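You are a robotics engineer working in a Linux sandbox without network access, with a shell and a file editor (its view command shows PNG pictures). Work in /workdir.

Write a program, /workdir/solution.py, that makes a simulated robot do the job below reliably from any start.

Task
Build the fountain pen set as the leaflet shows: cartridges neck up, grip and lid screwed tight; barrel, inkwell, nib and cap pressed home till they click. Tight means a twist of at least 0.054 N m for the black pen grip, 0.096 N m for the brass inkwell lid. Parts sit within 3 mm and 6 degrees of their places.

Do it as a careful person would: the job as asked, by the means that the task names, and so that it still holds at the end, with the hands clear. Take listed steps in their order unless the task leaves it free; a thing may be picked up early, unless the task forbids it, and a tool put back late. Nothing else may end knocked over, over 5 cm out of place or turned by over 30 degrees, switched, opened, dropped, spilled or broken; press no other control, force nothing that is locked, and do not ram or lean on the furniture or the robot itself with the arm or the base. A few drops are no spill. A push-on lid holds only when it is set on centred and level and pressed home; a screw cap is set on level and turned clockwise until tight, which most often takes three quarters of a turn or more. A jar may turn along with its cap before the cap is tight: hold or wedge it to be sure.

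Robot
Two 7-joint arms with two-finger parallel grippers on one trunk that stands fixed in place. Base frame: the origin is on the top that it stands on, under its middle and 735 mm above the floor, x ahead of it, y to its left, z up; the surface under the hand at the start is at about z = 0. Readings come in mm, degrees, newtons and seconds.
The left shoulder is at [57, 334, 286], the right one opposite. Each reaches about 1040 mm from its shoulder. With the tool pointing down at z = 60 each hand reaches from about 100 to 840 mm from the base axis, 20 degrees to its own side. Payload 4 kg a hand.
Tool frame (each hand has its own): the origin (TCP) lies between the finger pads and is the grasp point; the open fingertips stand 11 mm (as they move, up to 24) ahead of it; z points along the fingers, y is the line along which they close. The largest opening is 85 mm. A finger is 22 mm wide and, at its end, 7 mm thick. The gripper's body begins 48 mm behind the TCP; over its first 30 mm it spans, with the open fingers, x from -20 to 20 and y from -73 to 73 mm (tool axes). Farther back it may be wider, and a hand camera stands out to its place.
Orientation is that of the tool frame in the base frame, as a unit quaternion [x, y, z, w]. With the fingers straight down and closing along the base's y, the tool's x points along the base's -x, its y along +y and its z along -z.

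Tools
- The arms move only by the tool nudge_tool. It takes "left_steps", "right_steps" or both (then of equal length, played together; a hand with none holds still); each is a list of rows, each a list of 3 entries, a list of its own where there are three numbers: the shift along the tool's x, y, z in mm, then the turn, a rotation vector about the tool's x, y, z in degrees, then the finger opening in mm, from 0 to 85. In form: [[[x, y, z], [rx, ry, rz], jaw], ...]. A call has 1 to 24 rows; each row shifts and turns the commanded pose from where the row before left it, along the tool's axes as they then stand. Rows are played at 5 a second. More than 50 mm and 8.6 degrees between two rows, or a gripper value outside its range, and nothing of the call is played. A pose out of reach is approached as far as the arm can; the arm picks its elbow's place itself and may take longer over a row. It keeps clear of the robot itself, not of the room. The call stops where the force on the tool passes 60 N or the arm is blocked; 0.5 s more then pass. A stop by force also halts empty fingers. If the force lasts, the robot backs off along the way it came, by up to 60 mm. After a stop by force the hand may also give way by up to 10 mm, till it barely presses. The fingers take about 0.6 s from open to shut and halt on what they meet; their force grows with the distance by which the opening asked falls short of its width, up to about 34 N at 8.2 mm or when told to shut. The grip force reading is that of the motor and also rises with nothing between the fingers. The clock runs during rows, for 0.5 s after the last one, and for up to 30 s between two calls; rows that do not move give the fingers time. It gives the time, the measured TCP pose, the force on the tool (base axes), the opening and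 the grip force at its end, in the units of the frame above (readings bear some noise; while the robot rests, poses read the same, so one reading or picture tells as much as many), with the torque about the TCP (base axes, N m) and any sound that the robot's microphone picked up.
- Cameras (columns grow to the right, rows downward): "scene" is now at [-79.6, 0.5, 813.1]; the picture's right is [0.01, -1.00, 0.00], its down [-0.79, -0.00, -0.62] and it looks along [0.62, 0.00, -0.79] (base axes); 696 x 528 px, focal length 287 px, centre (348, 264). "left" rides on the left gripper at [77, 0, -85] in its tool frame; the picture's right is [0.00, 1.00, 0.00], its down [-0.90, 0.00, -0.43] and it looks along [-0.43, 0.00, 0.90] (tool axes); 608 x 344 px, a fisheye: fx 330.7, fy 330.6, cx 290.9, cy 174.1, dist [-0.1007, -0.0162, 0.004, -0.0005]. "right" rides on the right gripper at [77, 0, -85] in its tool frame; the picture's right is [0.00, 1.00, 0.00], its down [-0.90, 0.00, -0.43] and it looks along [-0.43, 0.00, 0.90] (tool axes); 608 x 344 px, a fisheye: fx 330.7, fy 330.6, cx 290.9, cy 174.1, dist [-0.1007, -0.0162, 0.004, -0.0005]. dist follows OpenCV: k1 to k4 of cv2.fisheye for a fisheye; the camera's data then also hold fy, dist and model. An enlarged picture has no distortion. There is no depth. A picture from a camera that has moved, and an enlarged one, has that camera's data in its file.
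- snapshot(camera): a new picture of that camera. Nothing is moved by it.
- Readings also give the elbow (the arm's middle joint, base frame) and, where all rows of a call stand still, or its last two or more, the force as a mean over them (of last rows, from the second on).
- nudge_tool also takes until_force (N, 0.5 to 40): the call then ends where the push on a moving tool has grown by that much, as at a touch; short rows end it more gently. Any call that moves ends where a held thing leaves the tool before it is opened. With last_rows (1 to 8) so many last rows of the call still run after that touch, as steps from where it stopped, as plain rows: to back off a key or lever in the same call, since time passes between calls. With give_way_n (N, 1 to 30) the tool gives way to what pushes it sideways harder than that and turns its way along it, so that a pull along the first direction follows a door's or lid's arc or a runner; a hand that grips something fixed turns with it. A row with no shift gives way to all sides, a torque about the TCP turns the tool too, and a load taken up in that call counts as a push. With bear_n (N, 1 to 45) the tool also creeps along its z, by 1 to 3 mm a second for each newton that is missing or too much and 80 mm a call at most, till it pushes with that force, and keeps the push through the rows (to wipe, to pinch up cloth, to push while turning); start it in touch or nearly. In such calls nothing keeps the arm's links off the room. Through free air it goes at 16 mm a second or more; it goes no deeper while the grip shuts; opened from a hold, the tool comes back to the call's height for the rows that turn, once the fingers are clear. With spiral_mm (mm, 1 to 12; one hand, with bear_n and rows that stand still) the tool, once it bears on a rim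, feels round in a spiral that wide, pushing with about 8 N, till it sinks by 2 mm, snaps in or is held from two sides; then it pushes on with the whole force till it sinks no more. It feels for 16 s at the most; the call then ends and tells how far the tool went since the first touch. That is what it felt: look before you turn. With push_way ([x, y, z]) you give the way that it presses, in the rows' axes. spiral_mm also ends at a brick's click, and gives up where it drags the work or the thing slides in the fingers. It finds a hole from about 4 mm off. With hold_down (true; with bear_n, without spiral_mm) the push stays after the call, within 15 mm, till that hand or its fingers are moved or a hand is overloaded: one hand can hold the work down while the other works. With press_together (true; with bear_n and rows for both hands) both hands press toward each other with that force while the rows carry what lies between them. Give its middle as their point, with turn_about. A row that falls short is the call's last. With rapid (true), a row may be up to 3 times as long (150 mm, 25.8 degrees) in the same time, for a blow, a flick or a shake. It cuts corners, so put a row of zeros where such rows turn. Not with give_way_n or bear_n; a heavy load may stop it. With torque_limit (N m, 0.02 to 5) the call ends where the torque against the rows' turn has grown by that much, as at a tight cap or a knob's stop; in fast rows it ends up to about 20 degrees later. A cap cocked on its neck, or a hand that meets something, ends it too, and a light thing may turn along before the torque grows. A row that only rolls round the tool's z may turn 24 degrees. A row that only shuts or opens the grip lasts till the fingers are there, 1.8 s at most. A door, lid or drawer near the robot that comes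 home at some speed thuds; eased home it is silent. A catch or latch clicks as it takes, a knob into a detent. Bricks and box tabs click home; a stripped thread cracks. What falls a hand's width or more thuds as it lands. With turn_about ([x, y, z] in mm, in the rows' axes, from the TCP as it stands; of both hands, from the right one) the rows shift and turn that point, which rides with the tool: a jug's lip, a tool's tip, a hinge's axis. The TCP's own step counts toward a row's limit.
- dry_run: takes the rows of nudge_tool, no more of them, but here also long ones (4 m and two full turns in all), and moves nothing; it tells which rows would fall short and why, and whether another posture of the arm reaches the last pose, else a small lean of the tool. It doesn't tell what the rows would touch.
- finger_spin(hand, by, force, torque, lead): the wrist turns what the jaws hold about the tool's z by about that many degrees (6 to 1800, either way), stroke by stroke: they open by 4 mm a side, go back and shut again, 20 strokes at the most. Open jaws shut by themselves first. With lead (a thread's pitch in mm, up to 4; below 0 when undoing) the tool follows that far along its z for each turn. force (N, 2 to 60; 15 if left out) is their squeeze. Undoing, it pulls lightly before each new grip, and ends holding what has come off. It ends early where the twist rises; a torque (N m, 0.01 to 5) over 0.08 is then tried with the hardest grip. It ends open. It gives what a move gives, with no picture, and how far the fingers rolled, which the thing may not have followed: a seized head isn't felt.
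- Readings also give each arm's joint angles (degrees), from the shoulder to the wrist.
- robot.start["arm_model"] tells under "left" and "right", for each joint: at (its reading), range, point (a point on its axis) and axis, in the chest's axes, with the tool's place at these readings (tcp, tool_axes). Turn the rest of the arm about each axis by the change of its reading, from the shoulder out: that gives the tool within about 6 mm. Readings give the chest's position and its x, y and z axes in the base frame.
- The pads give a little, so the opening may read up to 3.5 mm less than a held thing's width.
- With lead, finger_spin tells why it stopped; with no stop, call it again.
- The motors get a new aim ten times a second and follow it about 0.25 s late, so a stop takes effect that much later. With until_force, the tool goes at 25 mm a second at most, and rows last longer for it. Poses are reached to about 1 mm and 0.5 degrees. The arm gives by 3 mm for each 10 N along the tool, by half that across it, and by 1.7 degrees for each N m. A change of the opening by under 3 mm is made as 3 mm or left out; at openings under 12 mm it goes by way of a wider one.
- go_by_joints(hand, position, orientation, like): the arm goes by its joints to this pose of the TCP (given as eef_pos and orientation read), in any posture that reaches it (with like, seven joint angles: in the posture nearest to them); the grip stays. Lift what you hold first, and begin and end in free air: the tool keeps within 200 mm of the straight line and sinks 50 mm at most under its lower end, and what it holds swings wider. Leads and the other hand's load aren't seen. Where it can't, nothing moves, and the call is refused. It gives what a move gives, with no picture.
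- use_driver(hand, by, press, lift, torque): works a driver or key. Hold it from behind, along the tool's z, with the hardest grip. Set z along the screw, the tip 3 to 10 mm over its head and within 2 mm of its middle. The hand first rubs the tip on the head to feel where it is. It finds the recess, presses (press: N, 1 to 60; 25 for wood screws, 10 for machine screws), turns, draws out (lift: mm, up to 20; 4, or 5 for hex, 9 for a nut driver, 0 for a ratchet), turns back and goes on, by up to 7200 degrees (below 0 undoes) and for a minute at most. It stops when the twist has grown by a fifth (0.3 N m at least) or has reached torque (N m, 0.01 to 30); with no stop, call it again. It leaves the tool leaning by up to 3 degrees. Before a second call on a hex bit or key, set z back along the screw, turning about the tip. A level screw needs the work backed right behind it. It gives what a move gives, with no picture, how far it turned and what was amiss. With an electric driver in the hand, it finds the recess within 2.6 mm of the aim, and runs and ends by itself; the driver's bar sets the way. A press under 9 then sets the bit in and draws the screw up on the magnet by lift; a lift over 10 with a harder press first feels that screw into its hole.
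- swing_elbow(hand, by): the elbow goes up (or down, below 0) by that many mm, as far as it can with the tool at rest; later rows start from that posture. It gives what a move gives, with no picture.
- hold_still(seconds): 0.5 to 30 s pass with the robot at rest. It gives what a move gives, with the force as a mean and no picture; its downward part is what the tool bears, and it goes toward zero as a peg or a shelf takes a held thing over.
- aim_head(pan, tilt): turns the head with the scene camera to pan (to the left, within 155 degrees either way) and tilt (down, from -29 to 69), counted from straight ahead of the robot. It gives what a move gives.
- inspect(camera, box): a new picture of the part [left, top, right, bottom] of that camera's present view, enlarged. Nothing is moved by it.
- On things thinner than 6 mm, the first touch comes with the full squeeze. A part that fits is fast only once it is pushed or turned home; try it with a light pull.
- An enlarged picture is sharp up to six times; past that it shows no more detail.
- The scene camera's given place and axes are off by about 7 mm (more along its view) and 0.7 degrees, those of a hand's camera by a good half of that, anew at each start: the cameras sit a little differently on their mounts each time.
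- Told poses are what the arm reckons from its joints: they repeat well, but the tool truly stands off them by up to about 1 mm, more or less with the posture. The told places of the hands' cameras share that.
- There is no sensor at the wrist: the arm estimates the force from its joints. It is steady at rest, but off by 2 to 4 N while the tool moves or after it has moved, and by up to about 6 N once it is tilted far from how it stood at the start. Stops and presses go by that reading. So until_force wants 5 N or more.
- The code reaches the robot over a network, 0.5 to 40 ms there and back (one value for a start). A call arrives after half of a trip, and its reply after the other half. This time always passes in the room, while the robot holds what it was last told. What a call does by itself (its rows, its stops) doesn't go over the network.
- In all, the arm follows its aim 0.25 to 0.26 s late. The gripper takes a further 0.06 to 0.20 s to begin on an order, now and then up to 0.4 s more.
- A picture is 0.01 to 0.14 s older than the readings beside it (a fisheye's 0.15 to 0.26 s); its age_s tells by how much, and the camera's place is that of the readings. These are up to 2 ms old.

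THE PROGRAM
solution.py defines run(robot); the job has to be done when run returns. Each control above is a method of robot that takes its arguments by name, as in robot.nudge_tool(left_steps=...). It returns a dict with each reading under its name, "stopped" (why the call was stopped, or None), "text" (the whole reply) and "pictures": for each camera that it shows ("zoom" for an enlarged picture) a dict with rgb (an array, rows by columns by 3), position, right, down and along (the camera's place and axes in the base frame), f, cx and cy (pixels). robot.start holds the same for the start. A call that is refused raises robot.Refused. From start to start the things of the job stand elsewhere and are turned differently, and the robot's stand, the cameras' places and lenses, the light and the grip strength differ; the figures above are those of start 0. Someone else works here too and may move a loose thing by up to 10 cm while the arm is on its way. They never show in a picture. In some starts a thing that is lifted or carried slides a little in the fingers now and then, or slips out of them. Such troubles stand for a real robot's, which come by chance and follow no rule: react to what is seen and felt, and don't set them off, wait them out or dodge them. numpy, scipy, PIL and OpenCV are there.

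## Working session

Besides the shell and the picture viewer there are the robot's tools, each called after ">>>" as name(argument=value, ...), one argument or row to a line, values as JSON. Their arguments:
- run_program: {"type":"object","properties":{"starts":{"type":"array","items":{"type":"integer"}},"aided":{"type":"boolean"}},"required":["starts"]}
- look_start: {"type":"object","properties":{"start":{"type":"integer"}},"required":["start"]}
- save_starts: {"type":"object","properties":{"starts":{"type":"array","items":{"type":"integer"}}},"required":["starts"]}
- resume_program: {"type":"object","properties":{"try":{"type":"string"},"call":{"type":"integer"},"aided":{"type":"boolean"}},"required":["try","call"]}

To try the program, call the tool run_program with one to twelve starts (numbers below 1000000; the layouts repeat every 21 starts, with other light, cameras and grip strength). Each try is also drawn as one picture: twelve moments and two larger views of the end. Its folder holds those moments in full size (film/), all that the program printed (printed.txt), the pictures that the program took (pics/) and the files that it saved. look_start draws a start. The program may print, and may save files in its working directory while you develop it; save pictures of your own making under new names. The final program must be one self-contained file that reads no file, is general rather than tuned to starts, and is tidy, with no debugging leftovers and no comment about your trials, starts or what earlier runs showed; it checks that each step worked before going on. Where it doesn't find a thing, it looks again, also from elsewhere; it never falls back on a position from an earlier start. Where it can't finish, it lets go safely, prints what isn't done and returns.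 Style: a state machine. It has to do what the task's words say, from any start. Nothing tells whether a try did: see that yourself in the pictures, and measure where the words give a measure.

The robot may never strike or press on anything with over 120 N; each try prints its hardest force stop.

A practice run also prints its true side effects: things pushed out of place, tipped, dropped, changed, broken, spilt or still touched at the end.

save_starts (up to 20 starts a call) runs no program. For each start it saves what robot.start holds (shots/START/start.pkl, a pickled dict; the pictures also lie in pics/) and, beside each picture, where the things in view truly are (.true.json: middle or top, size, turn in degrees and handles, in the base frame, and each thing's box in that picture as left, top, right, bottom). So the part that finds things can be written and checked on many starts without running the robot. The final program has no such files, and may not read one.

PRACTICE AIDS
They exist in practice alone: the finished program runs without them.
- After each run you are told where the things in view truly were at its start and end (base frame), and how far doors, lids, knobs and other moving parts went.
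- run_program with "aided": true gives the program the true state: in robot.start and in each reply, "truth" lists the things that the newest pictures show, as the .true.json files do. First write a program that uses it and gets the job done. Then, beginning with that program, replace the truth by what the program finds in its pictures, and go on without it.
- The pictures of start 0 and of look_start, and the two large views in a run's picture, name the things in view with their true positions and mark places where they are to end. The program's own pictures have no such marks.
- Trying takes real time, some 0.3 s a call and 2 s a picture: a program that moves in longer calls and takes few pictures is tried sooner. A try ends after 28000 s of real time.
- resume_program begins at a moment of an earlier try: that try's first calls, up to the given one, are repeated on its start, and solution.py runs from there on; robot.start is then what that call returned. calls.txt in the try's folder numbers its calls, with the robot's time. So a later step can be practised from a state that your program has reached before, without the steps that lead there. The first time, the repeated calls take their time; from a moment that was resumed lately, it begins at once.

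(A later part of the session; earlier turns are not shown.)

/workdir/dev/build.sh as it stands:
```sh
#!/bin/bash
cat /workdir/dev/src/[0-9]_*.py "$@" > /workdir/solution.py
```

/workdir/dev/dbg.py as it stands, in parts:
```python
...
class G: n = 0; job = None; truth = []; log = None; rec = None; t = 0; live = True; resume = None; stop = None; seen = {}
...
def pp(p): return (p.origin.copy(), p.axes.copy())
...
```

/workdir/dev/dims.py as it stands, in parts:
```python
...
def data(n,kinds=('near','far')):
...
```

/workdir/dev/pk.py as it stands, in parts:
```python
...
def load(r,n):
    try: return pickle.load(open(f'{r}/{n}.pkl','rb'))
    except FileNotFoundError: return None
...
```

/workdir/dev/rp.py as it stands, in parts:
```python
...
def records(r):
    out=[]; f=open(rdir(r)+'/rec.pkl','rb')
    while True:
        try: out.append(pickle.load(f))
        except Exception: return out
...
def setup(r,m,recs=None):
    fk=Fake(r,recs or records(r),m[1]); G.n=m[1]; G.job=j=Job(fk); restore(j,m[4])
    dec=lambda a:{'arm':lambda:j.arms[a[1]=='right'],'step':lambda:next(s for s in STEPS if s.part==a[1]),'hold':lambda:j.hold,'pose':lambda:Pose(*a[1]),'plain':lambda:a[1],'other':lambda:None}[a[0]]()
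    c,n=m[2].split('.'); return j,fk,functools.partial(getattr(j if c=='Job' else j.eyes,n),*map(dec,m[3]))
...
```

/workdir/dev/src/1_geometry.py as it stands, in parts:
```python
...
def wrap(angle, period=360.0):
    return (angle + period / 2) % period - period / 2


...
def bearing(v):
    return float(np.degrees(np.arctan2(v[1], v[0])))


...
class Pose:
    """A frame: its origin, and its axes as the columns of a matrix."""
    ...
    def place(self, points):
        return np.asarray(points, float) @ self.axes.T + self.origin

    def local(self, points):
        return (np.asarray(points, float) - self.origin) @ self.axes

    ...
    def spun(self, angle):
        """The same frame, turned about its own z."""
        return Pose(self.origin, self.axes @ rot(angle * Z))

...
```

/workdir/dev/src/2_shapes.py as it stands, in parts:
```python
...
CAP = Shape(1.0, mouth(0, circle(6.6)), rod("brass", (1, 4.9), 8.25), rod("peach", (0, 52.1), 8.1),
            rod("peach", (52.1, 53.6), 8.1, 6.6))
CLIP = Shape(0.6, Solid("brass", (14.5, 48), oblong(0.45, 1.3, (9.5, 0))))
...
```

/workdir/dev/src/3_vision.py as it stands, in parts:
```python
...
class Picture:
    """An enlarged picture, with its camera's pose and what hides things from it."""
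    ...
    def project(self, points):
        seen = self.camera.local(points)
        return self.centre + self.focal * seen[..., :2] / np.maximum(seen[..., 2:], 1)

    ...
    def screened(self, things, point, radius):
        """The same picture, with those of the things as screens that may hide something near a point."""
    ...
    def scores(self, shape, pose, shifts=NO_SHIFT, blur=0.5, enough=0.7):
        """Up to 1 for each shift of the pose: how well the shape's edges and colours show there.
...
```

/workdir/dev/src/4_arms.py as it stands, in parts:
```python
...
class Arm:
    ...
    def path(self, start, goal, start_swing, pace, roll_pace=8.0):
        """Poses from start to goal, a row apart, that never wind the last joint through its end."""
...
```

View /tmp/a.png

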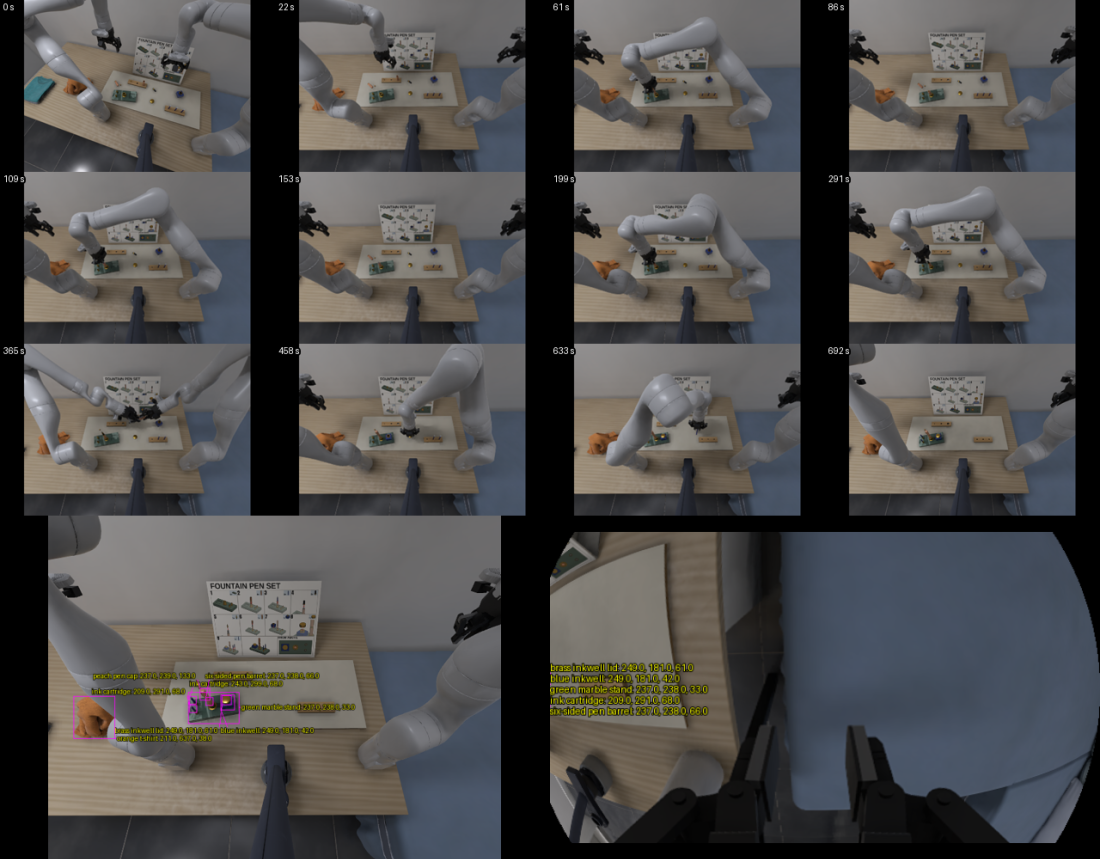

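```bash
cd /workdir/dev
cat > clip_data.py <<'E'
from rp import *
G.log=open('/dev/null','w'); data=[]
orig=with_roll_seen
def spy(picture,name,pose,*a):
    if name=='cap':
        o=[o for o in G.truth if o['name'].endswith('cap')][0]
        data.append((tag,G.n,fk.shots[-1],pp(picture.camera),[(pp(p)) for s,p in picture.screens],tone,pp(pose),o))
    return orig(picture,name,pose,*a)
import builtins
globals()['with_roll_seen']=spy
for r in sorted(glob.glob('/workdir/runs/0[23]*')):
    if not os.path.exists(r+'/rec.pkl') or r[-10:-7] in('034','035','036'): continue
    R=records(r); seen=set()
    for m in [x for x in R if x[0]=='mark' and x[2] in('Eyes.sight','Eyes.offered','Job.aim') and x[4]['steps'][:1]==['cap']]:
        tag=os.path.basename(r)+' '+m[2].split('.')[1]
        try:
            j,fk,f=setup(r,m,R); arm=j.hold.arm if m[2]=='Job.aim' else f.args[0]; tone=j.eyes.tones[arm.name]; f()
        except (Stop,Setback) as e: pass
u={}
for d in data: u.setdefault((d[0],d[1]),d)
pickle.dump(list(u.values()),open('/workdir/dev/clips.pkl','wb')); print(len(u))
E
python clip_data.py 2>&1 | tail -3
cat > clip_t.py <<'E'
from rp import *
D=pickle.load(open('/workdir/dev/clips.pkl','rb')); ims=[]
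for tag,n,shot,cam,scr,tone,pose,o in D:
    pic=Picture(shot,Pose(*cam),tone); pose=Pose(*pose); pic=pic.screened([(CAP,pose)],pose.origin,100)
    sc=np.array([pic.scores(CLIP,pose.spun(t),blur=.3)[0] for t in range(0,360,4)]); b=pose.spun(4*sc.argmax())
    print(len(ims),tag,n,'best %.2f at %d, to camera %.0f; yaw %.0f/%s'%(sc.max(),wrap(4*sc.argmax()),bearing(b.local(pic.camera.origin)),bearing(b.axes[:,0]),o['yaw']))
    pts=pic.project(pose.place(CAP.corners)); c=(pts.min(0)+pts.max(0))/2; h=np.ptp(pts,axis=0).max()*.58
    im=cv2.warpAffine(shot['rgb'],np.array([[1,0,h-c[0]],[0,1,h-c[1]]])*100/h,(200,200),flags=cv2.INTER_AREA); cv2.putText(im,str(len(ims)),(3,14),0,.5,(0,255,0)); ims.append(im)
ims+=[ims[0]*0]*(-len(ims)%8); cv2.imwrite('/tmp/a.png',np.vstack([np.hstack(ims[i:i+8]) for i in range(0,len(ims),8)])[...,::-1])
E
python clip_t.py
```

```text
0Traceback (most recent call last):
  File "/workdir/dev/clip_t.py", line 9, in <module>
    ims+=[ims[0]*0]*(-len(ims)%8); cv2.imwrite('/tmp/a.png',np.vstack([np.hstack(ims[i:i+8]) for i in range(0,len(ims),8)])[...,::-1])
          ~~~^^^
IndexError: list index out of range
```

View /tmp/a.png

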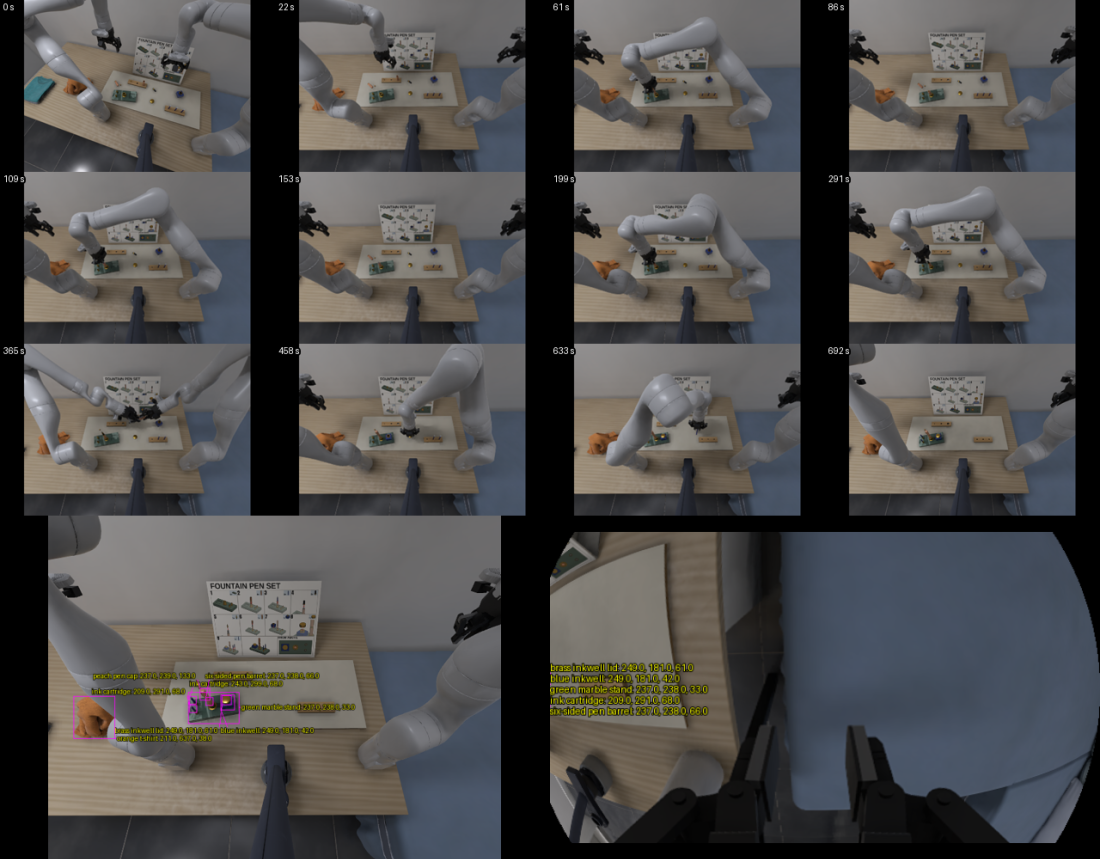

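```bash
cd /workdir/dev && sed -i "s/^globals()\['with_roll_seen'\]=spy/import lib; lib.with_roll_seen=spy/" clip_data.py && python clip_data.py 2>&1 | tail -3 && python clip_t.py
```

```text
47
0 026_start0 sight 217 best 0.72 at 96, to camera 86; yaw -146/-146.0
1 026_start0 offered 227 best 0.57 at -20, to camera 65; yaw 178/180.0
2 026_start0 offered 230 best 0.76 at 0, to camera 46; yaw 179/180.0
3 026_start0 aim 238 best 0.67 at 4, to camera 41; yaw -90/-93.0
4 026_start0 aim 241 best 0.67 at 0, to camera 42; yaw -93/-96.0
5 032_start1 sight 195 best 0.41 at -52, to camera -128; yaw 49/-131.0
6 032_start1 sight 198 best 0.39 at -56, to camera -127; yaw 49/-131.0
7 032_start1 offered 208 best 0.59 at 44, to camera -63; yaw 140/145.0
8 032_start1 offered 211 best 0.58 at 8, to camera -56; yaw 145/145.0
9 032_start1 offered 214 best 0.62 at 4, to camera -52; yaw 148/145.0
10 032_start1 aim 223 best 0.65 at 4, to camera -52; yaw -73/-73.0
11 032_start7 sight 215 best 0.42 at -52, to camera -129; yaw -169/10.0
12 032_start7 offered 226 best 0.58 at 44, to camera -59; yaw 141/149.0
13 032_start7 offered 229 best 0.58 at 8, to camera -55; yaw 148/149.0
14 032_start7 offered 232 best 0.70 at 0, to camera -46; yaw 151/149.0
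15 032_start7 aim 241 best 0.62 at -16, to camera -29; yaw -105/-104.0
16 033_start4 sight 187 best 0.70 at 104, to camera 74; yaw -135/-135.0
17 033_start4 sight 192 best 0.71 at -12, to camera 84; yaw -135/-135.0
18 033_start4 sight 197 best 0.70 at 12, to camera 74; yaw -135/-135.0
19 033_start4 offered 212 best 0.83 at -20, to camera 24; yaw -1/0.0
20 033_start4 aim 220 best 0.80 at 4, to camera 12; yaw 9/7.0
21 033_start4 aim 223 best 0.78 at -4, to camera 16; yaw 2/4.0
22 033_start4 aim 226 best 0.83 at 4, to camera 13; yaw 10/9.0
23 033_start5 sight 236 best 0.39 at -52, to camera -127; yaw -66/114.0
24 033_start5 offered 246 best 0.81 at 44, to camera -1; yaw -35/-34.0
25 033_start5 offered 249 best 0.85 at 0, to camera 42; yaw -36/-34.0
26 033_start5 aim 258 best 0.67 at 4, to camera 39; yaw -45/-46.0
27 033_start5 aim 261 best 0.67 at 0, to camera 39; yaw -49/-49.0
28 033_start9 sight 206 best 0.72 at 108, to camera 72; yaw 64/64.0
29 033_start9 offered 217 best 0.72 at -20, to camera 39; yaw -1/0.0
30 033_start9 offered 220 best 0.80 at 4, to camera 25; yaw 2/0.0
31 033_start9 aim 228 best 0.64 at 0, to camera 29; yaw -90/-91.0
32 037_start10 sight 212 best 0.72 at 96, to camera 84; yaw -52/-52.0
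33 037_start10 offered 222 best 0.39 at -156, to camera 124; yaw -160/0.0
34 037_start10 offered 225 best 0.63 at -148, to camera 116; yaw 2/0.0
35 037_start10 offered 228 best 0.39 at -152, to camera 124; yaw -158/0.0
36 037_start10 offered 231 best 0.52 at -148, to camera 117; yaw 4/0.0
37 037_start2 sight 198 best 0.69 at 92, to camera 84; yaw -34/-34.0
38 037_start2 offered 209 best 0.90 at -4, to camera 32; yaw 180/-179.0
39 037_start2 aim 218 best 0.85 at 4, to camera 26; yaw -92/-93.0
40 037_start3 sight 207 best 0.74 at 96, to camera 83; yaw -44/-44.0
41 037_start3 offered 217 best 0.74 at 0, to camera -3; yaw 0/0.0
42 037_start3 aim 225 best 0.83 at 0, to camera -0; yaw 101/99.0
43 037_start6 sight 211 best 0.72 at 104, to camera 75; yaw 55/55.0
44 037_start6 offered 222 best 0.52 at -16, to camera 14; yaw 0/0.0
45 037_start6 offered 225 best 0.80 at 0, to camera -0; yaw 1/0.0
46 037_start6 aim 234 best 0.84 at 0, to camera -0; yaw 68/67.0
```

View /tmp/a.png

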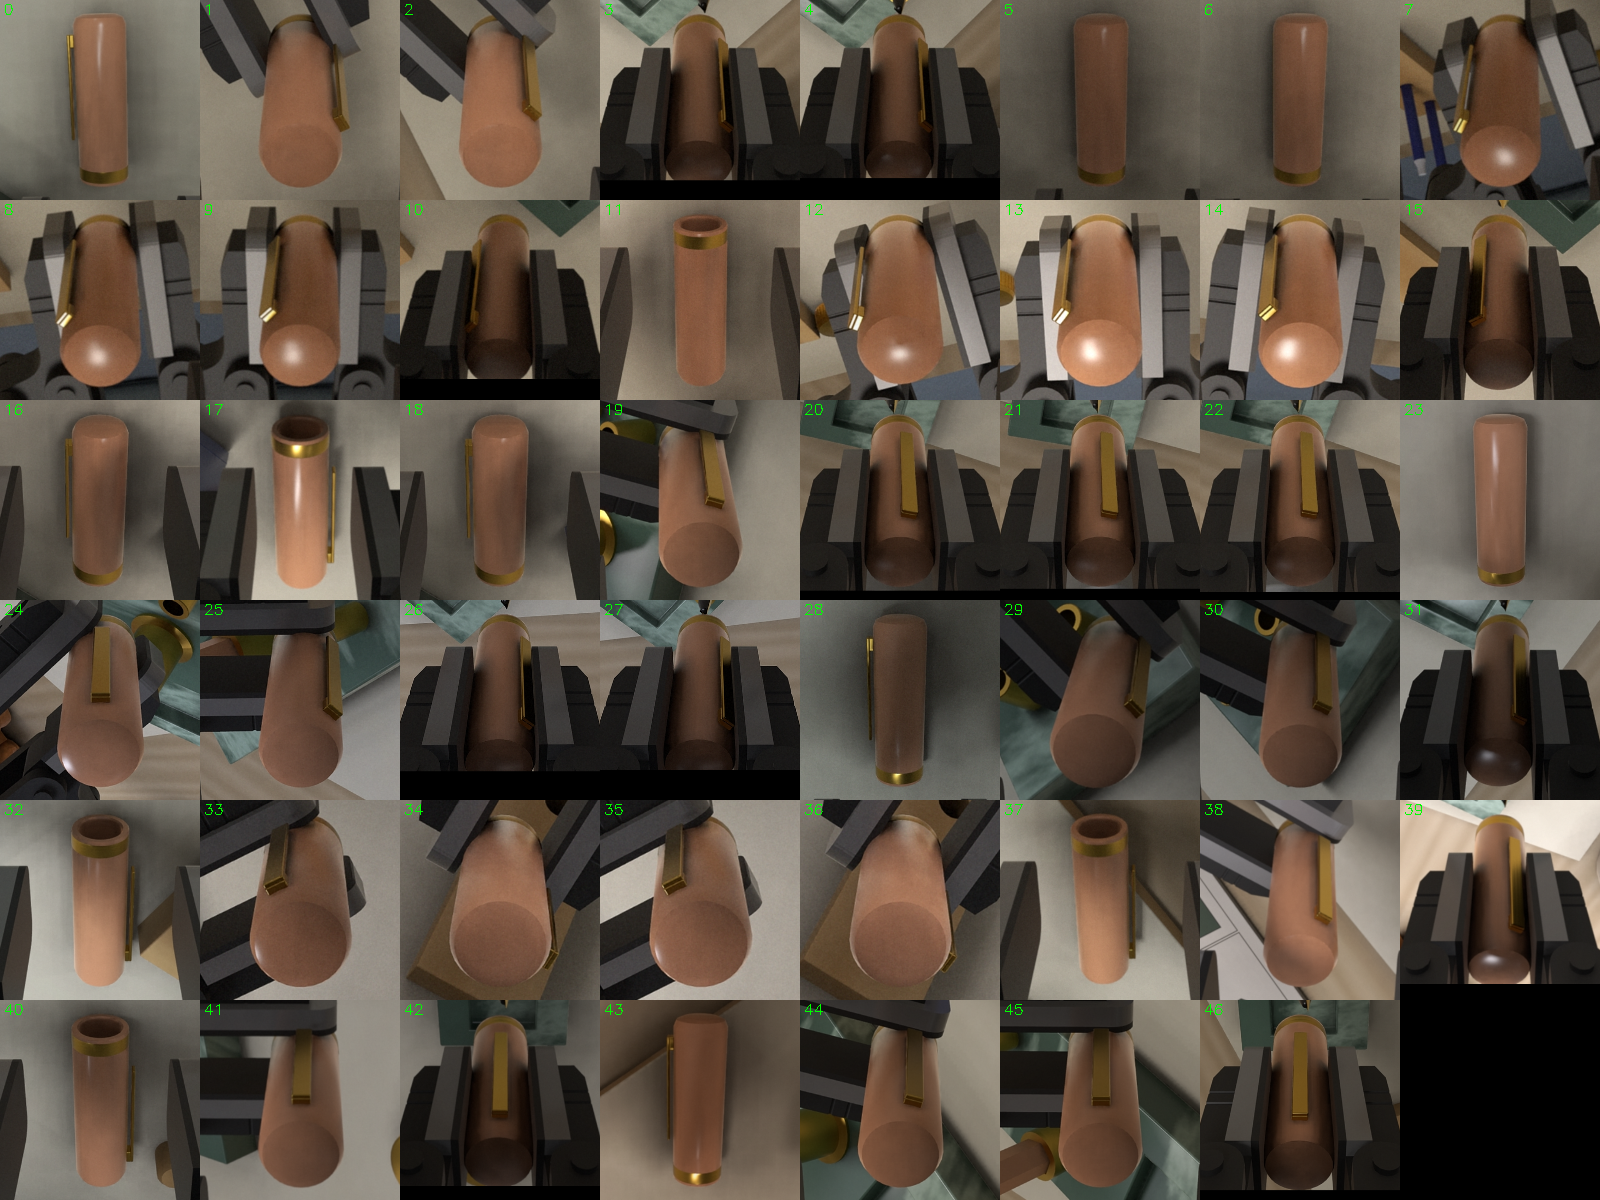

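```bash
cd /workdir; wc dev/src/*
```

```text
  129   404  3515 dev/src/1_geometry.py
  208  1258 10568 dev/src/2_shapes.py
  211  1232 10661 dev/src/3_vision.py
  121   534  5096 dev/src/4_arms.py
  150   789  6362 dev/src/5_world.py
  315  2094 18203 dev/src/6_eyes.py
  309  1997 15723 dev/src/7_plans.py
  474  2226 22020 dev/src/8_job.py
 1917 10534 92148 total
```

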